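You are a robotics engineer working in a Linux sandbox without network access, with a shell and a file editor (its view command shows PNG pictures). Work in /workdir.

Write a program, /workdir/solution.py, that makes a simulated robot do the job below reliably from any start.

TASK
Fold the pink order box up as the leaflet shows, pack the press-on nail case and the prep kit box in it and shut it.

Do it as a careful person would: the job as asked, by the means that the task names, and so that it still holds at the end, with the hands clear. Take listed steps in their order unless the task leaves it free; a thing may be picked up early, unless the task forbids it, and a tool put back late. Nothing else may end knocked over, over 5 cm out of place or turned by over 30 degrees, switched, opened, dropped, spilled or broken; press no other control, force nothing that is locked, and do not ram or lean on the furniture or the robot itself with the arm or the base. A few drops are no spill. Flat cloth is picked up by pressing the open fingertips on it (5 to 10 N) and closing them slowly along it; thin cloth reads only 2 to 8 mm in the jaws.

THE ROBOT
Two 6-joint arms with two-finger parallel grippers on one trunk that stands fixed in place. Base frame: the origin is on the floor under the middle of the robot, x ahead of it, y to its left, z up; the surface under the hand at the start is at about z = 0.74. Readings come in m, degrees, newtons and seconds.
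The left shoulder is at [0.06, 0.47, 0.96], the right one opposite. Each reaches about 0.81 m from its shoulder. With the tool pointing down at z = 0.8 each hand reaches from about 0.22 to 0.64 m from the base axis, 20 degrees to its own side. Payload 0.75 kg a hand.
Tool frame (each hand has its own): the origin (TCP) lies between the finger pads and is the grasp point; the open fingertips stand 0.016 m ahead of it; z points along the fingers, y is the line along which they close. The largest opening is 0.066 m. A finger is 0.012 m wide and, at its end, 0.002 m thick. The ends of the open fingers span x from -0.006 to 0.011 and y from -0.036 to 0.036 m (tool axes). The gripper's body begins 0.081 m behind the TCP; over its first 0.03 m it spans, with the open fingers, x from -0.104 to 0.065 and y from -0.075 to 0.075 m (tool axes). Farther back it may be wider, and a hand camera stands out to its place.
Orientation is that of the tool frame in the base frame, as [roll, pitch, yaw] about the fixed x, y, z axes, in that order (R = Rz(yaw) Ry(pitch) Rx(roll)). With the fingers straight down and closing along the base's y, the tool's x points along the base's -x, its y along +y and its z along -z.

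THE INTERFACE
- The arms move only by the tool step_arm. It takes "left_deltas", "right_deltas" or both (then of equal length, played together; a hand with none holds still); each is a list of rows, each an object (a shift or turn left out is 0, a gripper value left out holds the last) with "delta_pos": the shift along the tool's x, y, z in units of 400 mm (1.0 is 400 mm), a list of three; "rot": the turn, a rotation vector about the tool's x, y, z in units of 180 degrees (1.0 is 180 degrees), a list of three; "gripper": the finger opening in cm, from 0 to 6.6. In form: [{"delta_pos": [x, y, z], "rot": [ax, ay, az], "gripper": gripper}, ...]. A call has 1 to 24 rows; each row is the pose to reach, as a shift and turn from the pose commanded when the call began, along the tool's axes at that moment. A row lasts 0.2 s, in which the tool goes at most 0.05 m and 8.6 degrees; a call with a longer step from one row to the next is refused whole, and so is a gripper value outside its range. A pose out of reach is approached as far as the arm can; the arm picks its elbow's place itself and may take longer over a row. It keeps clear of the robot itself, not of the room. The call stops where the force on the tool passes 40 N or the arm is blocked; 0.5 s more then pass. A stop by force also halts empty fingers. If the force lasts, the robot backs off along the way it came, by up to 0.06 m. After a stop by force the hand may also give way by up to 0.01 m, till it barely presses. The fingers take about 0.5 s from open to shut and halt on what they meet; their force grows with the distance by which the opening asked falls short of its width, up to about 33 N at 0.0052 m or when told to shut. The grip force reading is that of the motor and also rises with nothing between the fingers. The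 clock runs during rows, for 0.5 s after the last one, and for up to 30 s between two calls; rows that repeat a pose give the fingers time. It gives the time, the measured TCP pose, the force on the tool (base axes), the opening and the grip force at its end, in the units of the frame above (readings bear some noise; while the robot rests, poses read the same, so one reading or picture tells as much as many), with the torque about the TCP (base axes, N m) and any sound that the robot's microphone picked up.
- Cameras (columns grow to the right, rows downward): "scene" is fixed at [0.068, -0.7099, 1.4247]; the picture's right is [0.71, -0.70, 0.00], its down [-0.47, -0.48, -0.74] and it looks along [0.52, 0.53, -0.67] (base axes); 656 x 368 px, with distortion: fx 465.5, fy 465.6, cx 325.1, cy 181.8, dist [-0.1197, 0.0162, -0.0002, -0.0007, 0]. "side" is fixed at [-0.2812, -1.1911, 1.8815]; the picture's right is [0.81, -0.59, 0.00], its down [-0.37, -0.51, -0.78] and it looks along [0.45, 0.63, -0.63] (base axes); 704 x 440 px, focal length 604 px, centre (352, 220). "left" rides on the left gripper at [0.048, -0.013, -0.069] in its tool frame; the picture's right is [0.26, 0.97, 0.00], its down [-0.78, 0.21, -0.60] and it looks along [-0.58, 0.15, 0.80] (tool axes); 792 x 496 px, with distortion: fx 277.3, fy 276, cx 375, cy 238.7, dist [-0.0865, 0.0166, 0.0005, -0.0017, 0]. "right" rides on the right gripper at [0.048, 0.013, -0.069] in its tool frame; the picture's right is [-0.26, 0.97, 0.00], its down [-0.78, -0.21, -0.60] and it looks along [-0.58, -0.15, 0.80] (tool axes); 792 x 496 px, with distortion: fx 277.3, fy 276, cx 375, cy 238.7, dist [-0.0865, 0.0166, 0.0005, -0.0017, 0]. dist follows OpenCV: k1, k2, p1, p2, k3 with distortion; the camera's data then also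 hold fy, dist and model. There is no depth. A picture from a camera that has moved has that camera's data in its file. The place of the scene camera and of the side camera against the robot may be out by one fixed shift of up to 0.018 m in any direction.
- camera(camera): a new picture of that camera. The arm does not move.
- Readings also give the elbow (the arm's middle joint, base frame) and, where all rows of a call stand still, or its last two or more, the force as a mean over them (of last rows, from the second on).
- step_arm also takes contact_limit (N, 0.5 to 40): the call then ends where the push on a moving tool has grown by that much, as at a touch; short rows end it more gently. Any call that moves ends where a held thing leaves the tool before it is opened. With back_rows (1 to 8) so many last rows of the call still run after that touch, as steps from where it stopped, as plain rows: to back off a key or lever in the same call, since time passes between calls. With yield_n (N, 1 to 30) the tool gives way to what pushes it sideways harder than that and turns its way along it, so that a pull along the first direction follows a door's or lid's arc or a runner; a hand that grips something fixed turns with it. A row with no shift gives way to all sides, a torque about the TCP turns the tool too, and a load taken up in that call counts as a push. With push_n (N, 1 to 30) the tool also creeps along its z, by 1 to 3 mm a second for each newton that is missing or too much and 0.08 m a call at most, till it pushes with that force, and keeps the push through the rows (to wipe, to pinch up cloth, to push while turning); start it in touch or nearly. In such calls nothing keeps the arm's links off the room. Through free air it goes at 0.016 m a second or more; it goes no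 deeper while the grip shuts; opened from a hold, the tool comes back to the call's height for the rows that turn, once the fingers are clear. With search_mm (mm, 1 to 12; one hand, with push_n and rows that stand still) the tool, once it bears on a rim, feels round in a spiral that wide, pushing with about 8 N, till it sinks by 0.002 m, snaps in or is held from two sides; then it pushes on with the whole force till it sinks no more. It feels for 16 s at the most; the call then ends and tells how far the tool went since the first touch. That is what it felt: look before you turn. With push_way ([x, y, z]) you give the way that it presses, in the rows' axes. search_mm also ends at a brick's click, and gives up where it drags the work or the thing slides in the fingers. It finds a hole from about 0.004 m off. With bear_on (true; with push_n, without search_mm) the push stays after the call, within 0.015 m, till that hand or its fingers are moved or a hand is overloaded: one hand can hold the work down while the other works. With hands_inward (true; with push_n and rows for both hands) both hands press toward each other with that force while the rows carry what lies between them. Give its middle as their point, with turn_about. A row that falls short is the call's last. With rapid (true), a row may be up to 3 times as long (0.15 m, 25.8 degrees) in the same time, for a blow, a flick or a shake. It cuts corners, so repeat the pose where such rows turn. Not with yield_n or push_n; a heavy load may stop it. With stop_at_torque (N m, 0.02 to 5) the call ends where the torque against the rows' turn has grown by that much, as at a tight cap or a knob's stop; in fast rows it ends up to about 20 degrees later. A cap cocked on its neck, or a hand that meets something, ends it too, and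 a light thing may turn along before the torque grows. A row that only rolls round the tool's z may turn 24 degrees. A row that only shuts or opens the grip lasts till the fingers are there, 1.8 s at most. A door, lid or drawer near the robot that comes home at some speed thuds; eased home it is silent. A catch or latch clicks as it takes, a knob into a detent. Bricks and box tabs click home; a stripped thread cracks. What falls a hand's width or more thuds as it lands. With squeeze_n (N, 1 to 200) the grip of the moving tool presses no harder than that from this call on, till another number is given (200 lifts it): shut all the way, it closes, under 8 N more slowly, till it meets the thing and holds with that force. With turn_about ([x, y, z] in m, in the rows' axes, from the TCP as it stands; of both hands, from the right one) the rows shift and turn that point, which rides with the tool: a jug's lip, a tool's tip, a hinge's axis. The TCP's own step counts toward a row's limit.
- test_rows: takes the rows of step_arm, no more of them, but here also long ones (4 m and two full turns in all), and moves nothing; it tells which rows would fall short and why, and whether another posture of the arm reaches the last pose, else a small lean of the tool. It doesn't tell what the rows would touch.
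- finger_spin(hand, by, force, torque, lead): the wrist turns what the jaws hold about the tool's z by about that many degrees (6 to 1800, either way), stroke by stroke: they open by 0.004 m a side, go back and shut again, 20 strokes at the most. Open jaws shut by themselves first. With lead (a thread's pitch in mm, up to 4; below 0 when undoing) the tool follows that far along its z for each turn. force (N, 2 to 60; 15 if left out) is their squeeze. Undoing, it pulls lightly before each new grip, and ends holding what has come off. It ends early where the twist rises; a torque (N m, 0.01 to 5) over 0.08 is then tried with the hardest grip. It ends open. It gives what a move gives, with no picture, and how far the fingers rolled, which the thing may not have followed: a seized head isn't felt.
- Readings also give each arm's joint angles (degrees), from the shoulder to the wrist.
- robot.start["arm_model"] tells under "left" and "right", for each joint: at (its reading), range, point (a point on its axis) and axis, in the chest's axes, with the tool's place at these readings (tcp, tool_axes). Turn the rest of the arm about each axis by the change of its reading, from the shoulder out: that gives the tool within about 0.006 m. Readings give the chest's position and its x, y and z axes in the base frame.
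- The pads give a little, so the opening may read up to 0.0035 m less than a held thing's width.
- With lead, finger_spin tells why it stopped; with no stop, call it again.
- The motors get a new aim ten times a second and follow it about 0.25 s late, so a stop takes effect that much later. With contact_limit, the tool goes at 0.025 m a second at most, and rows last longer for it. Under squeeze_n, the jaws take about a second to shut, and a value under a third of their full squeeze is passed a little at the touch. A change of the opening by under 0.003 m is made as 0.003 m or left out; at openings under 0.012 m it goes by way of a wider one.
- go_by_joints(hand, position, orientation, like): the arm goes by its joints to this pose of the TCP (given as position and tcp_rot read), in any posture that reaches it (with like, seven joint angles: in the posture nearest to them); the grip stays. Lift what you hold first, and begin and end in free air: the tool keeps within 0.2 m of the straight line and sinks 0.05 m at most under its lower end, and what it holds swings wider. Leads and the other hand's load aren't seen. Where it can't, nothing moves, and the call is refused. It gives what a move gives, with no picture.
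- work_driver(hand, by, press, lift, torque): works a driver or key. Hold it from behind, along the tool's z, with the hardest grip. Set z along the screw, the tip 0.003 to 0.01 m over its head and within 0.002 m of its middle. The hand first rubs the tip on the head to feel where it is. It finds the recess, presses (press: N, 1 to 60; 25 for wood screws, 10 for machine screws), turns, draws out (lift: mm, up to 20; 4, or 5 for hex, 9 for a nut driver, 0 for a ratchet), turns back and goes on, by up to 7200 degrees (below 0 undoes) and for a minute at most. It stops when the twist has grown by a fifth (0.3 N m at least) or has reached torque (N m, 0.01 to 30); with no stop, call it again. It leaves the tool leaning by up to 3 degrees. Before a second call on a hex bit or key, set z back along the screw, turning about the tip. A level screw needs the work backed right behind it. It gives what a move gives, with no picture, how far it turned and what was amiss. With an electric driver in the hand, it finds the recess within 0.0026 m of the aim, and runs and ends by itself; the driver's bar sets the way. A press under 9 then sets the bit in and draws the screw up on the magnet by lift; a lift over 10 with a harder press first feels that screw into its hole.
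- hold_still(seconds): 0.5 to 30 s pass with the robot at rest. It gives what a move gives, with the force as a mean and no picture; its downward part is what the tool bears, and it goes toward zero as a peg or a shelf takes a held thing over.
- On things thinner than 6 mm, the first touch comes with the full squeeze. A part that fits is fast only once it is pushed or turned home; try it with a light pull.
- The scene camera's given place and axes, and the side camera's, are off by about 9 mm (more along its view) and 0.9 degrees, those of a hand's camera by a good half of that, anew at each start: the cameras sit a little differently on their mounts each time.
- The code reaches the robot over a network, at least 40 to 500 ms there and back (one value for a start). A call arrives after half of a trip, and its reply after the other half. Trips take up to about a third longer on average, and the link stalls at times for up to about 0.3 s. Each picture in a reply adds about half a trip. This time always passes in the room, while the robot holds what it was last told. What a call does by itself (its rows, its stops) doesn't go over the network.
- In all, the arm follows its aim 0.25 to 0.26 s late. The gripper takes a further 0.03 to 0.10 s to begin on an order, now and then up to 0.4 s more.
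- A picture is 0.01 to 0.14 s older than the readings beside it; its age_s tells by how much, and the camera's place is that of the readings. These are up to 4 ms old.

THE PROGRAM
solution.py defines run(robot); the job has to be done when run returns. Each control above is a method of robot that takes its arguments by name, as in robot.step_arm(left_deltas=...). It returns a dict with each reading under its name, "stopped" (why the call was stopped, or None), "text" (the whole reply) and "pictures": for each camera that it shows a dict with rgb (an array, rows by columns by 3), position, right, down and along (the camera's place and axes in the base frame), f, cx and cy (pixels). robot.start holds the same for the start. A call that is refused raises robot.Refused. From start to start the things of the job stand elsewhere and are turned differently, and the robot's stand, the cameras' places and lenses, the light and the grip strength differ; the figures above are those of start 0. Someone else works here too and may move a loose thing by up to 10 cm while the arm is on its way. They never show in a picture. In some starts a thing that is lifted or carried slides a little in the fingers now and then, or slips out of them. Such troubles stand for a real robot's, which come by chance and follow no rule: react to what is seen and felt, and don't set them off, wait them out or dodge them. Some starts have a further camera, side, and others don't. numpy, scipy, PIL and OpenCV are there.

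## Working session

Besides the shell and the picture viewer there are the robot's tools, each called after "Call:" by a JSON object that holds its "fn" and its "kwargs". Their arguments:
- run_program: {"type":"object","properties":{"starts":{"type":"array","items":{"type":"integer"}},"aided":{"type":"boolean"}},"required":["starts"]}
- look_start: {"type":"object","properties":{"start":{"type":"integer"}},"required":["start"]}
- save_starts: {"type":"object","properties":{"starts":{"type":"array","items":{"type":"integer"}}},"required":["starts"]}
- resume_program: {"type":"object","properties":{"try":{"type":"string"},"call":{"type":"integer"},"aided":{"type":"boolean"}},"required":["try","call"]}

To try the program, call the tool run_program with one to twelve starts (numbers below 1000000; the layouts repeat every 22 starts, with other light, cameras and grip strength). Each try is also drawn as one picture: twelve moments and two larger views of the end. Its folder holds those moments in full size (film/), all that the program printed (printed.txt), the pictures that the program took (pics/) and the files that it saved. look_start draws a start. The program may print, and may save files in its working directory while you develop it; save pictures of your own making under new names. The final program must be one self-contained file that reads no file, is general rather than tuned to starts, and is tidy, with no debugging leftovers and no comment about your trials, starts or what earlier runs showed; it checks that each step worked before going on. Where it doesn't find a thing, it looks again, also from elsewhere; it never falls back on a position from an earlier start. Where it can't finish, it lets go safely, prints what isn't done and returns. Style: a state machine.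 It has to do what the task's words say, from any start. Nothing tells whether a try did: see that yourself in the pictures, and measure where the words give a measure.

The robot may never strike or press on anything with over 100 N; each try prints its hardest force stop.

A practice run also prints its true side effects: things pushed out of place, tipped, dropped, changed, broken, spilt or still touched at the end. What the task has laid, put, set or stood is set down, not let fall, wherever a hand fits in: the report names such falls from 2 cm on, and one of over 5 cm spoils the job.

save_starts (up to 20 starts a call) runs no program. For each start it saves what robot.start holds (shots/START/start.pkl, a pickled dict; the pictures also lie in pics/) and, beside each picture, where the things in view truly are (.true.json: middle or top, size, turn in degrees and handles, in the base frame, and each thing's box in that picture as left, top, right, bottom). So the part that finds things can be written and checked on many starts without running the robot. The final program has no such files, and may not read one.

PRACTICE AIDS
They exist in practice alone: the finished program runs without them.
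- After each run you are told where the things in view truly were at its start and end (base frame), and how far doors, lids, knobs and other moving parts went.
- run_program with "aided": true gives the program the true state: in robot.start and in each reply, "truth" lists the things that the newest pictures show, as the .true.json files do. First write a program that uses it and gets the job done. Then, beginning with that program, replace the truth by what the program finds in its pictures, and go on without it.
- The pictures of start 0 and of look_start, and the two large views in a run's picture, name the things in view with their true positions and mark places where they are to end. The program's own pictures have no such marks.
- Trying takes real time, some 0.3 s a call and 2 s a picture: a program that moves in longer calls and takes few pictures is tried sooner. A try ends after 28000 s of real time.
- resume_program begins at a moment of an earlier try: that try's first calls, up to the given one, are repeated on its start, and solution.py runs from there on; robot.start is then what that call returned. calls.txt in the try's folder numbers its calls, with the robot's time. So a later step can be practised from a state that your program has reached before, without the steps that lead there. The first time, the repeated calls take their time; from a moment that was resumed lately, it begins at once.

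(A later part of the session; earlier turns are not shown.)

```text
truly, parts that move: pink order box right back ear turns from 90 (shut) to 0 (open) degrees: 0 at the start, -61.4 to 149.3 on the way, 89.5 at the end; pink order box right side turns from 90 (shut) to 0 (open) degrees: -0 at the start, -0 to 155.8 on the way, 90 at the end; pink order box back wall turns from 90 (shut) to 0 (open) degrees: -0 at the start, -1.4 to 90.5 on the way, 87.8 at the end; pink order box right lid wing turns from 90 (shut) to 0 (open) degrees: 0 at the start, 0 to 158.5 on the way, 94.3 at the end; pink order box right front ear turns from 90 (shut) to 0 (open) degrees: -0 at the start, -61.5 to 149.6 on the way, 89.6 at the end; pink order box lid turns from 90 (shut) to 0 (open) degrees: -0 at the start, -0.2 to 91.7 on the way, 91.7 at the end; pink order box front wall turns from 90 (shut) to 0 (open) degrees: -0 at the start, -0.2 to 90.5 on the way, 89.5 at the end; pink order box wall top turns from 90 (shut) to 0 (open) degrees: -0 at the start, -0.1 to 98.4 on the way, 88.2 at the end
SAB [False]
Setback while trying to fold the sides up: the card's edge slipped off the fingertip
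Setback while trying to fold the sides up: the card's edge slipped off the fingertip
Setback while trying to fold the sides up: the card's edge slipped off the fingertip
Setback while trying to fold the sides up: the card's edge slipped off the fingertip
Setback while trying to fold the sides up: the card's edge slipped off the fingertip
Setback while trying to fold the sides up: the card's edge slipped off the fingertip
Setback while trying to fold the sides up: stopped in row 5 (left hand): the force on the tool passed its limit at 40 N (the readings are from after the stop); 
The box is folded, packed and shut.

start 262: the program ran to its end; ended at 1292 s after 415 calls; force stops 0; side effects: none; picture: runs/067_start262/film.png
truly, at the start (base frame, m): pink order box middle [0.387, -0.202, 0.741], turned -90.0 degrees; press-on nail case middle [0.337, 0.09, 0.754], turned -87.0 degrees; pink order box inside top [0.389, -0.202, 0.743], turned -90.0 degrees; prep kit box middle [0.411, 0.09, 0.754], turned -95.0 degrees; pink order box front wall middle [0.292, -0.203, 0.741], turned to -0.0 degrees (shut 90.0, open 0.0); pink order box wall top middle [0.26, -0.203, 0.741], turned to -0.0 degrees (shut 90.0, open 0.0); pink order box right front ear middle [0.295, -0.318, 0.741], turned to -0.0 degrees (shut 90.0, open 0.0); pink order box right side middle [0.388, -0.317, 0.741], turned to -0.0 degrees (shut 90.0, open 0.0); pink order box inner wall middle [0.228, -0.203, 0.741], turned to -0.0 degrees (shut 90.0, open 0.0); order board middle [0.375, 0.09, 0.743], turned -90.0 degrees; pink order box back wall middle [0.482, -0.201, 0.741], turned to -0.0 degrees (shut 90.0, open 0.0); pink order box left front ear middle [0.293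, -0.088, 0.741], turned to -0.0 degrees (shut 90.0, open 0.0); pink order box left side middle [0.386, -0.087, 0.741], turned to -0.0 degrees (shut 90.0, open 0.0); pink order box right back ear middle [0.48, -0.316, 0.741], turned to 0.0 degrees (shut 90.0, open 0.0); pink order box left back ear middle [0.479, -0.086, 0.741], turned to 0.0 degrees (shut 90.0, open 0.0); pink order box lid middle [0.572, -0.201, 0.741], turned to -0.0 degrees (shut 90.0, open 0.0)
truly, at the end (base frame, m): pink order box middle [0.3, -0.112, 0.741], turned 180.0 degrees; press-on nail case middle [0.304, -0.096, 0.751], turned 180.0 degrees; pink order box inside top [0.3, -0.114, 0.743], turned 180.0 degrees; prep kit box middle [0.304, -0.149, 0.751], turned -180.0 degrees; pink order box wall top middle [0.3, -0.048, 0.799], turned to 87.9 degrees (shut 90.0, open 0.0); pink order box front wall middle [0.3, -0.045, 0.77], turned to 89.5 degrees (shut 90.0, open 0.0); pink order box lid flap middle [0.3, -0.057, 0.775], turned to 88.0 degrees (shut 90.0, open 0.0); pink order box back wall middle [0.299, -0.18, 0.77], turned to 87.8 degrees (shut 90.0, open 0.0); pink order box inner wall middle [0.3, -0.052, 0.771], turned to 91.4 degrees (shut 90.0, open 0.0); pink order box left front ear middle [0.357, -0.049, 0.77], turned to 89.6 degrees (shut 90.0, open 0.0); pink order box right front ear middle [0.243, -0.048, 0.77], turned to 89.6 degrees (shut 90.0, open 0.0); pink order box left back ear middle [0.357, -0.175, 0.77], turned to 89.5 degrees (shut 90.0, open 0.0); pink order box right back ear middle [0.242, -0.175, 0.77], turned to 89.5 degrees (shut 90.0, open 0.0); order board middle [0.376, 0.1, 0.743], turned -90.0 degrees; pink order box lid middle [0.3, -0.119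, 0.799], turned to 91.8 degrees (shut 90.0, open 0.0); pink order box left lid wing middle [0.38, -0.116, 0.778], turned to 93.6 degrees (shut 90.0, open 0.0)
truly, parts that move: pink order box front wall turns from 90 (shut) to 0 (open) degrees: -0 at the start, -1.2 to 90.4 on the way, 89.5 at the end; pink order box wall top turns from 90 (shut) to 0 (open) degrees: -0 at the start, -0.2 to 98.3 on the way, 87.9 at the end; pink order box right front ear turns from 90 (shut) to 0 (open) degrees: -0 at the start, -47.3 to 149.9 on the way, 89.6 at the end; pink order box right side turns from 90 (shut) to 0 (open) degrees: -0 at the start, -0 to 151.5 on the way, 90 at the end; pink order box inner wall turns from 90 (shut) to 0 (open) degrees: -0 at the start, -0 to 109.4 on the way, 91.4 at the end; pink order box back wall turns from 90 (shut) to 0 (open) degrees: -0 at the start, -2.9 to 90.5 on the way, 87.8 at the end; pink order box left front ear turns from 90 (shut) to 0 (open) degrees: -0 at the start, -38.9 to 144.1 on the way, 89.6 at the end; pink order box left side turns from 90 (shut) to 0 (open) degrees: -0 at the start, -0 to 149.4 on the way, 89.9 at the end
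SAB [False]
Setback while trying to fold the sides up: the card's edge slipped off the fingertip
Setback while trying to fold the sides up: the card's edge slipped off the fingertip
The box is folded, packed and shut.

start 263: the program ran to its end; ended at 1484 s after 480 calls; force stops 0; side effects: none; picture: runs/067_start263/film.png
truly, at the start (base frame, m): pink order box middle [0.353, -0.16, 0.741], turned -98.0 degrees; press-on nail case middle [0.287, 0.14, 0.754], turned -87.0 degrees; pink order box inside top [0.354, -0.16, 0.743], turned -98.0 degrees; prep kit box middle [0.361, 0.14, 0.754], turned -95.0 degrees; order board middle [0.325, 0.14, 0.743], turned -90.0 degrees; pink order box front wall middle [0.258, -0.147, 0.741], turned to -0.0 degrees (shut 90.0, open 0.0); pink order box left front ear middle [0.276, -0.033, 0.741], turned to -0.0 degrees (shut 90.0, open 0.0); pink order box left side middle [0.368, -0.046, 0.741], turned to -0.0 degrees (shut 90.0, open 0.0); pink order box wall top middle [0.227, -0.143, 0.741], turned to -0.0 degrees (shut 90.0, open 0.0); pink order box inner wall middle [0.195, -0.139, 0.741], turned to -0.0 degrees (shut 90.0, open 0.0); pink order box right side middle [0.337, -0.274, 0.741], turned to -0.0 degrees (shut 90.0, open 0.0); pink order box back wall middle [0.447, -0.173, 0.741], turned to -0.0 degrees (shut 90.0, open 0.0); pink order box right front ear middle [0.245, -0.261, 0.741], turned to -0.0 degrees (shut 90.0, open 0.0); pink order box left back ear middle [0.46, -0.058, 0.741], turned to 0.0 degrees (shut 90.0, open 0.0); pink order box right back ear middle [0.429, -0.286, 0.741], turned to 0.0 degrees (shut 90.0, open 0.0); pink order box lid middle [0.536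, -0.185, 0.741], turned to -0.0 degrees (shut 90.0, open 0.0)
truly, at the end (base frame, m): pink order box middle [0.305, -0.111, 0.741], turned 180.0 degrees; press-on nail case middle [0.306, -0.094, 0.751], turned -180.0 degrees; pink order box inside top [0.305, -0.112, 0.743], turned 180.0 degrees; prep kit box middle [0.306, -0.147, 0.751], turned -179.0 degrees; pink order box wall top middle [0.305, -0.047, 0.799], turned to 86.7 degrees (shut 90.0, open 0.0); pink order box front wall middle [0.305, -0.044, 0.77], turned to 89.5 degrees (shut 90.0, open 0.0); pink order box lid flap middle [0.305, -0.056, 0.776], turned to 88.0 degrees (shut 90.0, open 0.0); pink order box inner wall middle [0.305, -0.051, 0.771], turned to 92.6 degrees (shut 90.0, open 0.0); pink order box back wall middle [0.305, -0.179, 0.77], turned to 87.7 degrees (shut 90.0, open 0.0); pink order box right front ear middle [0.248, -0.047, 0.77], turned to 89.6 degrees (shut 90.0, open 0.0); pink order box left front ear middle [0.362, -0.047, 0.77], turned to 89.6 degrees (shut 90.0, open 0.0); pink order box right back ear middle [0.248, -0.174, 0.77], turned to 89.5 degrees (shut 90.0, open 0.0); pink order box left back ear middle [0.362, -0.174, 0.77], turned to 89.5 degrees (shut 90.0, open 0.0); pink order box lid middle [0.305, -0.118, 0.799], turned to 91.7 degrees (shut 90.0, open 0.0); order board middle [0.324, 0.154, 0.743], turned -90.0 degrees; pink order box right lid wing middle [0.223, -0.115, 0.778], turned to 91.3 degrees (shut 90.0, open 0.0)
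truly, parts that move: pink order box front wall turns from 90 (shut) to 0 (open) degrees: -0 at the start, -1.5 to 90.4 on the way, 89.5 at the end; pink order box left front ear turns from 90 (shut) to 0 (open) degrees: -0 at the start, -64.9 to 145.7 on the way, 89.6 at the end; pink order box left side turns from 90 (shut) to 0 (open) degrees: -0 at the start, -0 to 156.8 on the way, 90 at the end; pink order box wall top turns from 90 (shut) to 0 (open) degrees: -0 at the start, -0.2 to 98.2 on the way, 86.7 at the end; pink order box inner wall turns from 90 (shut) to 0 (open) degrees: -0 at the start, -0.1 to 109.5 on the way, 92.6 at the end; pink order box right side turns from 90 (shut) to 0 (open) degrees: -0 at the start, -0 to 155.4 on the way, 90 at the end; pink order box back wall turns from 90 (shut) to 0 (open) degrees: -0 at the start, -1.3 to 90.5 on the way, 87.7 at the end; pink order box right front ear turns from 90 (shut) to 0 (open) degrees: -0 at the start, -60.5 to 149.9 on the way, 89.6 at the end
SAB [False]
Setback while trying to fold the sides up: the card's edge slipped off the fingertip
Setback while trying to fold the sides up: the card's edge slipped off the fingertip
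Setback while trying to fold the sides up: the card's edge slipped off the fingertip
Setback while trying to fold the sides up: the card's edge slipped off the fingertip
The box is folded, packed and shut.
```

```bash
cd /workdir; ls; wc -l src/*; cat dev/build.py; cat dev/mk.py
```

```text
dev
pics
runs
shots
solution.py
src
start0
v.png
v2.png
  193 src/a_model.py
  360 src/b_vision.py
   67 src/c_things.py
  355 src/d_arms.py
  810 src/e_job.py
  131 src/z_dev.py
 1916 total
import sys,glob
def source(dev=False):
    fs=sorted(glob.glob('/workdir/src/[a-y]_*.py'))+(['/workdir/src/z_dev.py'] if dev else [])
    return ''.join(open(f).read() for f in fs)
def load():
    import types; m=types.ModuleType('sol'); sys.modules['sol']=m; open('/tmp/sol.py','w').write(source()); exec(compile(source(),'/tmp/sol.py','exec'),m.__dict__); return m
if __name__=='__main__': open('/workdir/solution.py','w').write(source())
"""mk.py [resume=RUN:CALL] [stop=STATE] [truth=0/1] [maxset=N] [state=S] [hook=file]  -> dev solution.py"""
import sys,glob; sys.path.insert(0,'/workdir/dev'); import build
cfg={}
for a in sys.argv[1:]:
    k,v=a.split('=',1)
    if k=='resume':
        r,st,n=v.split(':'); v=glob.glob(f'/workdir/runs/{int(r):03d}_start{st}/ck_{int(n):04d}_*.pkl')[-1]; print(v)
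    if k=='hook': v=open(v).read()
    cfg[k]=int(v) if v.lstrip('-').isdigit() else v
s=build.source(True).replace('#CFG#',f'CFG.update({cfg!r})'); compile(s,'s','exec'); open('/workdir/solution.py','w').write(s)
```

```bash
cd /workdir; sed -n 1,420p src/e_job.py
```

```text
# ---------------------------------------------------------------- the job

class State(Enum):
    SURVEY = "find the blank"
    CLEAR_TABLE = "slide the board aside"
    FETCH_BLANK = "slide the blank between the arms"
    SIDES = "fold the sides up"
    EARS = "fold the ears in"
    FRONT_WALL = "fold the front wall up"
    INNER_WALL = "fold the inner wall down and lock it"
    PRESS_WALL = "press the front wall home"
    BACK_WALL = "fold the back wall up and crease the flap"
    WINGS = "fold the lid's wings in"
    PACK = "pack the nail case and the prep kit box"
    SHUT = "shut the lid"
    PRESS_LID = "press the lid home"
    TIDY = "slide the board back"
    DONE = "done"


# Where the box is worked on: the lid points ahead when both hands work at its sides, and to
# the right when one works at its front and one at its back.
AHEAD, ACROSS, SHUTTING = flat_pose(318, 0, 0), flat_pose(347, -20, -90), flat_pose(303, -112, -90)
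TURNING = flat_pose(352, -10, -35)
WORK_AREA = 240         # how far to the left the table has to be clear
SEARCH_POINTS = [(370, 150), (340, 300), (440, 20), (290, 20), (470, 230), (270, 170)]
SLOTS = {CASE: (-15, 0, 16), KIT: (38, 4, -8)}     # u and v in the box, and how far off in u the way down begins
OVERBEND = {"side": 152, "ear": 150, "wing": 158}       # how far a crease is bent so that it springs back to upright
MOST_VISITS = 15


def front_angles(wall, over):
    return {"front wall": wall, "wall top": over / 2, "inner wall": over / 2}


def front_bend(box):
    return box.angles["wall top"] + box.angles["inner wall"]


def is_locked(box):
    """Only with its inner wall down does the front wall stay upright."""
    return box.angles["front wall"] > 82


def gape(box):
    """The angle by which the lid stands open."""
    return 180 - box.angles["back wall"] - box.angles["lid"]


def back_angles(wall, lid=0, flap=0):
    return {"back wall": wall, "lid": lid, "flap": flap}


class Job:
    """The state machine. Each state checks what the last look showed, acts, looks again and names the next state."""

    def __init__(self, robot):
        self.rig = Rig(robot)
        self.calibration = Calibration(self.rig)
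        self.state = State.SURVEY
        self.visits = Counter()
        self.box = Box(flat_pose(380, -100, 0))
        self.spans = {}         # hinges that were worked on since the last look, and where they may stand
        self.vain_looks = 0     # each makes the next look higher and less strict
        self.unsure = False     # whether the box has to be looked at before anything else
        self.places = {}        # where the board and the loose things were last seen
        self.board_home = None
        self.packed = set()
        self.load = None
        self.extra_bend = Counter()

    def run(self):
        try:
            while self.state is not State.DONE:
                self.step()
            print("The box is folded, packed and shut.")
        except GiveUp as reason:
            self.back_off()
            states = list(State)
            print(f"Stopped: {reason}. Not done:", "; ".join(s.value for s in states[states.index(self.state):-1]))

    def step(self):
        self.visits[self.state] += 1
        if self.visits[self.state] > MOST_VISITS:
            raise GiveUp("too many tries")
        try:
            if self.unsure:
                self.look()
            self.state = getattr(self, self.state.name.lower())()
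        except Setback as reason:
            print(f"Setback while trying to {self.state.value}: {reason}")
            self.back_off()
            if self.state in (State.SURVEY, State.CLEAR_TABLE, State.FETCH_BLANK):
                self.state = State.SURVEY
            else:
                self.unsure = True

    # ------------------------------------------------------------ moving, in the box frame

    def lean(self, hand, tilt, spin=90):
        return lean(hand, tilt, spin, -90 * round(yaw_of(self.box.place) / 90))

    def on_table(self, waypoint):
        tool, force = waypoint if isinstance(waypoint, tuple) else (waypoint, NO_FORCE)
        return self.box.place @ tool, self.box.place[:3, :3] @ force

    def move(self, hand, path, grip=None, other=None, **style):
        """Move a hand along a path and, if one is given, the other hand along its own."""
        paths = {hand: path, -hand: other} if other else {hand: path}
        self.rig.move({key: list(map(self.on_table, own)) for key, own in paths.items()},
                      {hand: grip}, **style)

    def clear_height(self, hand):
        """How high the fingertips have to be to pass over the box, but for what lies far on the other hand's side."""
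        _, y, z = np.vstack(polygons_of(self.box)).T
        return max(z[hand * (y - self.box.place[1, 3]) > -75].max() + 40, 75)

    def reach(self, hand, goal, grip):
        self.rig.travel({hand: self.box.place @ goal}, self.clear_height, {hand: grip})

    def goal(self, hand):
        return inverse(self.box.place) @ self.rig.arms[hand].goal()

    def fingertip(self, hand, finger=0.0):
        return apply(inverse(self.box.place) @ self.rig.arms[hand].hand(), FINGERTIP + finger * Y)

    def pinch(self, hand, squeeze, widths):
        arm = self.rig.arms[hand]
        self.move(hand, [self.goal(hand)], grip=0, rest=6, squeeze=squeeze)
        if arm.opening > widths[1]:     # the jaws may be late
            self.rig.wait(2)
        if not widths[0] <= arm.opening <= widths[1]:
            raise Setback(f"the {arm.name} hand holds {arm.opening:.1f} mm")

    def let_go(self, hand, opening, distance=60):
        here = self.goal(hand)
        self.move(hand, [here], grip=opening, rest=3)
        self.move(hand, [here @ shift(z=-distance)], rest=0)

    def hold_down(self, hand, u, v, z=0, tilt=20, spin=150, force=13):
        """Press the shut fingers on the card so that it stays while the other hand works."""
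        touch = tip((u, v, z + 3.5 + 4.8 * sin(tilt)), self.lean(hand, tilt, spin))
        self.rig.press({hand: self.box.place @ touch}, force, self.clear_height)

    def retire(self, *hands, place=None):
        """Take the hands to where they are out of the way and their cameras see the box."""
        place = self.box.place if place is None else place
        x, y, _ = place[:3, 3] + (130 if self.state is State.WINGS else 35) * place[0, 0] * X
        goals = {hand: tip((x, y + 150 * hand, max(170 + 35 * self.vain_looks, self.clear_height(hand) + 10)),
                           lean(hand, 45, 165)) for hand in hands}
        goals = {hand: goal for hand, goal in goals.items() if apart(goal, self.rig.arms[hand].goal())[0] > 25}
        if goals:
            self.rig.travel(goals, self.clear_height, dict.fromkeys(goals, WIDE_OPEN))

    def back_off(self):
        """Set down what is carried, loosen both grips and only then draw the hands back."""
        low = {hand: arm for hand, arm in self.rig.arms.items()
               if self.load or apply(arm.hand(), FINGERTIP)[2] < self.clear_height(hand)}
        for arm in self.rig.arms.values():
            arm.forget_plan()
        try:
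            if self.load:
                self.set_down()
            if low:
                grips = {hand: min(arm.opening + 14, WIDE_OPEN) for hand, arm in low.items() if arm.opening > arm.grip + 1}
                self.rig.move({hand: [arm.goal()] for hand, arm in low.items()}, grips, rest=4)
            for hand, arm in low.items():
                lifted = shift(z=4) @ arm.goal()
                self.rig.move({hand: [lifted, arm.eased(lifted @ shift(z=-60))]}, rest=0)
        except Setback as reason:
            print(f"Setback while backing off: {reason}")
        self.load = None

    # ------------------------------------------------------------ looking

    def expect(self, angles, low=None, high=None):
        """Note where hinges that are about to be worked should come to rest."""
        for name, angle in angles.items():
            before = self.box.angles[name]
            self.spans[name] = (min(before, angle) - 10 if low is None else low,
                                max(before, angle) + 15 if high is None else high)
        self.box = self.box.changed(angles)

    def look(self):
        self.retire(LEFT, RIGHT)
        seen = recognise_box([self.rig.view(hand) for hand in NAME], self.box, self.spans, 0.88 ** self.vain_looks)
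        self.vain_looks = self.vain_looks % 3 + 1 if seen is None else 0
        if seen is None:
            raise Setback("the box cannot be made out")
        if is_locked(seen):
            seen = seen.changed({**front_angles(90, 180), "left front ear": 90, "right front ear": 90})
        self.box, self.spans, self.unsure = seen, {}, False

    def spot(self, kind):
        """Look at a thing from above with the left hand's camera; search for it if it is not where it was."""
        arm = self.rig.arms[LEFT]
        near, elsewhere = self.places.get(kind), iter(SEARCH_POINTS)
        for _ in range(len(SEARCH_POINTS) + 3):
            searching = near is None
            near = flat_pose(*next(elsewhere, SEARCH_POINTS[0]), 0) if searching else near
            turn = about(Z, wrap(yaw_of(near), 90 if kind is BOARD else 180) / 2) @ lean(LEFT, 0, 0)
            eye = arm.mount[:3, 3]
            sight = eye + unit(FINGERTIP + 14 * X - eye) * (325 if searching or kind is BOARD else 200)
            self.rig.travel({LEFT: pose(turn, near[:3, 3] + kind.top * Z - turn @ sight)},
                            self.clear_height, {LEFT: WIDE_OPEN})
            views = [self.rig.view(LEFT)]
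            seen = find_thing(views, kind, near[:3, 3], 150)
            if seen is not None and not searching and apart(seen, near)[0] < 20:
                self.places[kind] = seen
                for thing in set(SLOTS) - self.packed if kind is BOARD else ():
                    self.places[thing] = find_thing(views, thing, seen[:3, 3], 160)
                return seen
            near = seen
        raise Setback(f"the {kind.name} is not to be seen")

    def sight_blank(self, viewpoints):
        """Look at the flat blank with both hands from these (u, v, z, tilt, spin), mirrored for the right hand."""
        before = len(self.calibration.sightings)
        for u, v, z, tilt, spin in viewpoints:
            goals = {hand: self.box.place @ tip((u, v * hand, z), lean(hand, tilt, spin)) for hand in NAME}
            self.rig.travel(goals, self.clear_height, dict.fromkeys(NAME, WIDE_OPEN))
            for hand in NAME:
                self.box = self.calibration.sight(hand, self.box)
        if len(self.calibration.sightings) == before:
            raise Setback("the blank is not where it should be")

    # ------------------------------------------------------------ making room

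    def survey(self):
        if self.visits[self.state] == 1:
            pictures = self.rig.robot.start["pictures"]
        else:
            pictures = {name: self.rig.robot.camera(camera=name)["pictures"][name]
                        for name in ("scene", "left", "right")}
        views = [View(picture) for picture in pictures.values()]
        self.box = locate_box(views, self.box, 260, 30)
        for kind in SLOTS:
            self.places[kind] = find_thing(views, kind, np.array(SEARCH_POINTS[0]), 220)
        self.sight_blank([(-30, 190, 170, 45, 165), (-40, 190, 150, 35, 90)])
        if min(map(self.calibration.count, NAME)) < 2:
            raise Setback("the blank is not seen by both hands")
        seen = [place[:2, 3] for place in self.places.values() if place is not None]
        self.places[BOARD] = flat_pose(*np.mean(seen, 0), 0) if seen else None
        return State.CLEAR_TABLE

    def slide(self, touches, motion, force):
        """Press shut fingers on a flat thing and take it through this motion in the table frame."""
        def dragging(start, end):
            push = force * (unit((end - start)[:3, 3]) / 3 - Z)
            return [(start, push), (end, push), pressing(end, force)]

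        arms = self.rig.arms
        touches = {hand: arms[hand].eased(tool) for hand, tool in touches.items()}
        touches = self.rig.press(touches, force, self.clear_height, doubt=13)
        self.rig.move({hand: dragging(tool, arms[hand].eased(motion @ tool)) for hand, tool in touches.items()}, pace=12)

    def board_turn(self):
        return wrap(yaw_of(self.places[BOARD]) - yaw_of(self.board_home), 90)

    def slide_board(self, y):
        """Tow the board by a free spot ahead of its middle, so that it trails into the heading that it had at first."""
        board = self.places[BOARD]
        goal = flat_pose(self.board_home[0, 3], y, yaw_of(board) - self.board_turn())
        spots = np.array([(x, y, 7) for x in range(-68, 69, 4) for y in range(-68, 69, 4)], float)
        room = 82 - np.abs(spots[:, :2]).max(1)
        for kind in set(SLOTS) - self.packed:
            if self.places[kind] is not None:
                beyond = (np.abs(apply(inverse(self.places[kind]) @ board, spots)[:, :2])
                          - np.array([kind.width, kind.length]) / 2)
                room = np.minimum(room, np.linalg.norm(np.maximum(beyond, 0), axis=1) - 8)
        ahead = 45 * unit(-apply(inverse(goal), board[:3, 3]))
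        spot = spots[np.argmax(np.minimum(room, 14) - np.linalg.norm(spots - ahead, axis=1) / 8)]
        self.slide({LEFT: tip(apply(board, spot), lean(LEFT, 0, 0))}, goal @ inverse(board), 13)
        self.places[BOARD] = goal

    def clear_table(self):
        board = self.spot(BOARD)
        if self.board_home is None:
            self.box = self.calibration.sight(LEFT, self.box)
            board = self.board_home = self.spot(BOARD)
        if board[1, 3] - BOARD.length / 2 < WORK_AREA - 15:
            self.slide_board(WORK_AREA + 105)
            return State.CLEAR_TABLE
        for kind, beside in zip(SLOTS, (125, 195)):
            place = self.spot(kind) if self.places[kind] is None else self.places[kind]
            if place[1, 3] - kind.length / 2 < WORK_AREA:
                self.pick(kind, self.spot(kind))
                self.put_aside(kind, board[:3, 3] + beside * X + 30 * Y)
                return State.CLEAR_TABLE
        return State.FETCH_BLANK

    def fetch_blank(self):
        """The right hand drags the blank near; it takes both hands to turn it straight."""
        place = self.box.place
        x, y, yaw = *(place - AHEAD)[:2, 3], yaw_of(place)
        if abs(x) > 8 or abs(y) > 20 or abs(yaw) > 4:
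            if np.hypot(x, y) > 100:
                touches = {RIGHT: tip(apply(place, (33, 0, 5)), lean(RIGHT, 15, 150))}
            else:
                touches = {hand: place @ tip((20, 72 * hand, 5), lean(hand, 18, 150)) for hand in NAME}
            self.slide(touches, between(place, AHEAD, 1.1) @ inverse(place), 9)      # the fingers creep by a tenth
            self.box = self.box.changed(place=AHEAD)
            self.calibration.lay += 1
            self.sight_blank([(35, 150, 170, 45, 165)])
            return State.FETCH_BLANK
        self.sight_blank([(20, 95, 150, 10, 90), (-20, 80, 55, 40, 90), (0, 125, 55, 30, 10), (60, 140, 32, 40, 90)])
        return State.SIDES

    # ------------------------------------------------------------ folding

    def lift_side(self, hand, push):
        """Push a fingertip against a flat side's cut edge and lift it by friction, till the crease keeps it up."""
        def at(point, tilt=10):
            return tip(point, self.lean(hand, tilt), 15 * hand)

        def lifted(angle, push):
            point = bearing + card_point({name: angle}, name, 0, 144 * hand) - card_point({}, name, 0, 144 * hand)
            return at(point, 10 + min(angle, 8)), push * (inward * cos(angle) - Z * sin(angle))

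        name, edge, inward = NAME[hand] + " side", 144 * hand * Y, -hand * Y
        self.reach(hand, at(edge - 12 * inward + 16 * Z), grip=30)
        self.move(hand, [at(edge - 9 * inward + 8 * Z), at(edge - 8 * inward - 2 * Z)], pace=4)
        floor = max(self.fingertip(hand, 15 * hand)[2], 1)
        touch = at(edge + 1.5 * inward + (floor - 1.5) * Z)
        self.move(hand, [touch, (touch, push * inward)], pace=4)
        depth = (self.fingertip(hand, 15 * hand) - edge) @ inward
        if depth > 3 + push / 2:
            raise Setback("the fingertip missed the card's edge")
        bearing = edge + depth * inward + floor * Z
        self.move(hand, [lifted(angle, push) for angle in np.linspace(0, 32, 9)], pace=3)
        slipped = (self.fingertip(hand) - apply(self.goal(hand), FINGERTIP)) @ inward > 4.5
        self.move(hand, [lifted(32, 0), shift(*-18 * inward) @ lifted(32, 0)[0]], pace=6, rest=0)
        if slipped:
            raise Setback("the card's edge slipped off the fingertip")
        return floor

    def arc(self, hand, hinge, radius, angle, opening, tilt=45):
        """The trailing fingertip on a circle about a hinge that runs along u at the table's level."""
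        point = (hinge[0], hand * (hinge[1] + radius * cos(angle)), 1.8 + radius * sin(angle))
        return tip(point, self.lean(hand, tilt), hand * opening / 2)

    def bend_over(self, hand, hinge, radius, opening, end, dwell):
        """Push a raised panel far past upright, so that it stands upright once it has sprung back."""
        def at(angle, radius=radius):
            return self.arc(hand, hinge, radius, angle, opening, np.interp(angle, (60, 150), (36, 45)))

        self.move(hand, [at(end - (end - 65) * left ** 2) for left in np.linspace(1, 0, 20)])
        self.rig.wait(dwell)
        self.move(hand, [at(angle) for angle in np.linspace(end, 62, 7)] + [at(52, 95)], rest=0)

    def overbend(self, name):
        return min(OVERBEND[name.split()[-1]] + self.extra_bend[name], 164)

    def learn_overbend(self, name, wanted):
        """A crease that has come to rest a little short is bent farther the next time."""
        if 0 < wanted - self.box.angles[name] < 25:
            self.extra_bend[name] += 0.8 * (wanted - self.box.angles[name])

    def sides(self):
        hand = next((hand for hand in (RIGHT, LEFT) if self.box.angles[NAME[hand] + " side"] < 87.5), None)
        if hand is None:
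            return State.EARS
        name, hinge = NAME[hand] + " side", (0, 85.5)
        angle = self.box.angles[name]
        push = 15 + min(self.visits[self.state] // 2, 3)
        self.retire(hand)
        self.hold_down(-hand, 0, -14 * hand, tilt=18, force=push + 2)
        self.expect({name: 90}, low=-2)
        self.expect({NAME[hand] + ear: -22 for ear in (" front ear", " back ear")})
        if angle > 45:
            self.reach(hand, self.arc(hand, hinge, 46.5, angle - 25, 30, 36), grip=30)
        else:
            floor = 1.8
            if angle < 9:
                floor = self.lift_side(hand, push)
            else:
                self.reach(hand, self.arc(hand, hinge, 75, 15, 30, 28), grip=30)
            under = [(70, 12, 28), (66, 1, 32), (58, 1, 32), (51, 2, 32)] + [(47, a, 32) for a in (12, 25, 37, 50)]
            self.move(hand, [shift(z=floor - 1.8) @ self.arc(hand, hinge, radius, a, 30, tilt)
                             for radius, a, tilt in under], pace=6, rest=0)
        self.bend_over(hand, hinge, 46.5, 30, self.overbend(name), 20)
        self.look()
        self.learn_overbend(name, 90)
        return State.SIDES

    def carry(self, hand, places):
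        """Slide the pinched box through these places."""
        grip = self.goal(hand)
        path = [between(first, last, part) @ shift(z=3) @ grip
                for first, last in zip([self.box.place] + places, places) for part in np.linspace(0, 1, 13)[1:]]
        try:
            self.rig.move({hand: path + [places[-1] @ grip]}, carrying=True)
        finally:
            carried = self.rig.arms[hand].goal() @ inverse(grip)
            self.box = self.box.changed(place=flat_pose(*carried[:2, 3], yaw_of(carried)))

    def grip_side(self):
        upward = panel_frames(self.box.angles)["right side"][:3, :3] @ -Y
        self.retire(LEFT)
        self.reach(RIGHT, tip(self.box.point("right side", 0, -120.5), tool_axes(-upward, -X)), grip=25)
        self.pinch(RIGHT, 15, (0.8, 6))
        return self.goal(RIGHT)

    def turn_by_side(self):
        """Turn the box so that its front lies at the left hand; the way keeps its ears off the robot's stand."""
        if apart(self.box.place, ACROSS)[0] > 45 or apart(self.box.place, ACROSS)[1] > 12:
            self.grip_side()
            self.carry(RIGHT, [TURNING, ACROSS] if yaw_of(self.box.place) > -30 else [ACROSS])
            self.let_go(RIGHT, 25)
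            self.look()
            return True
        return False

    def open_ears(self):
        """The ears that stand out so far that they would jam their wall, each with its hand and its side."""
        ears = [(hand, side, NAME[side] + (" front ear" if hand == LEFT else " back ear"))
                for hand in NAME for side in NAME]
        return [ear for ear in ears if self.box.angles[ear[2]] < 79.5]
```

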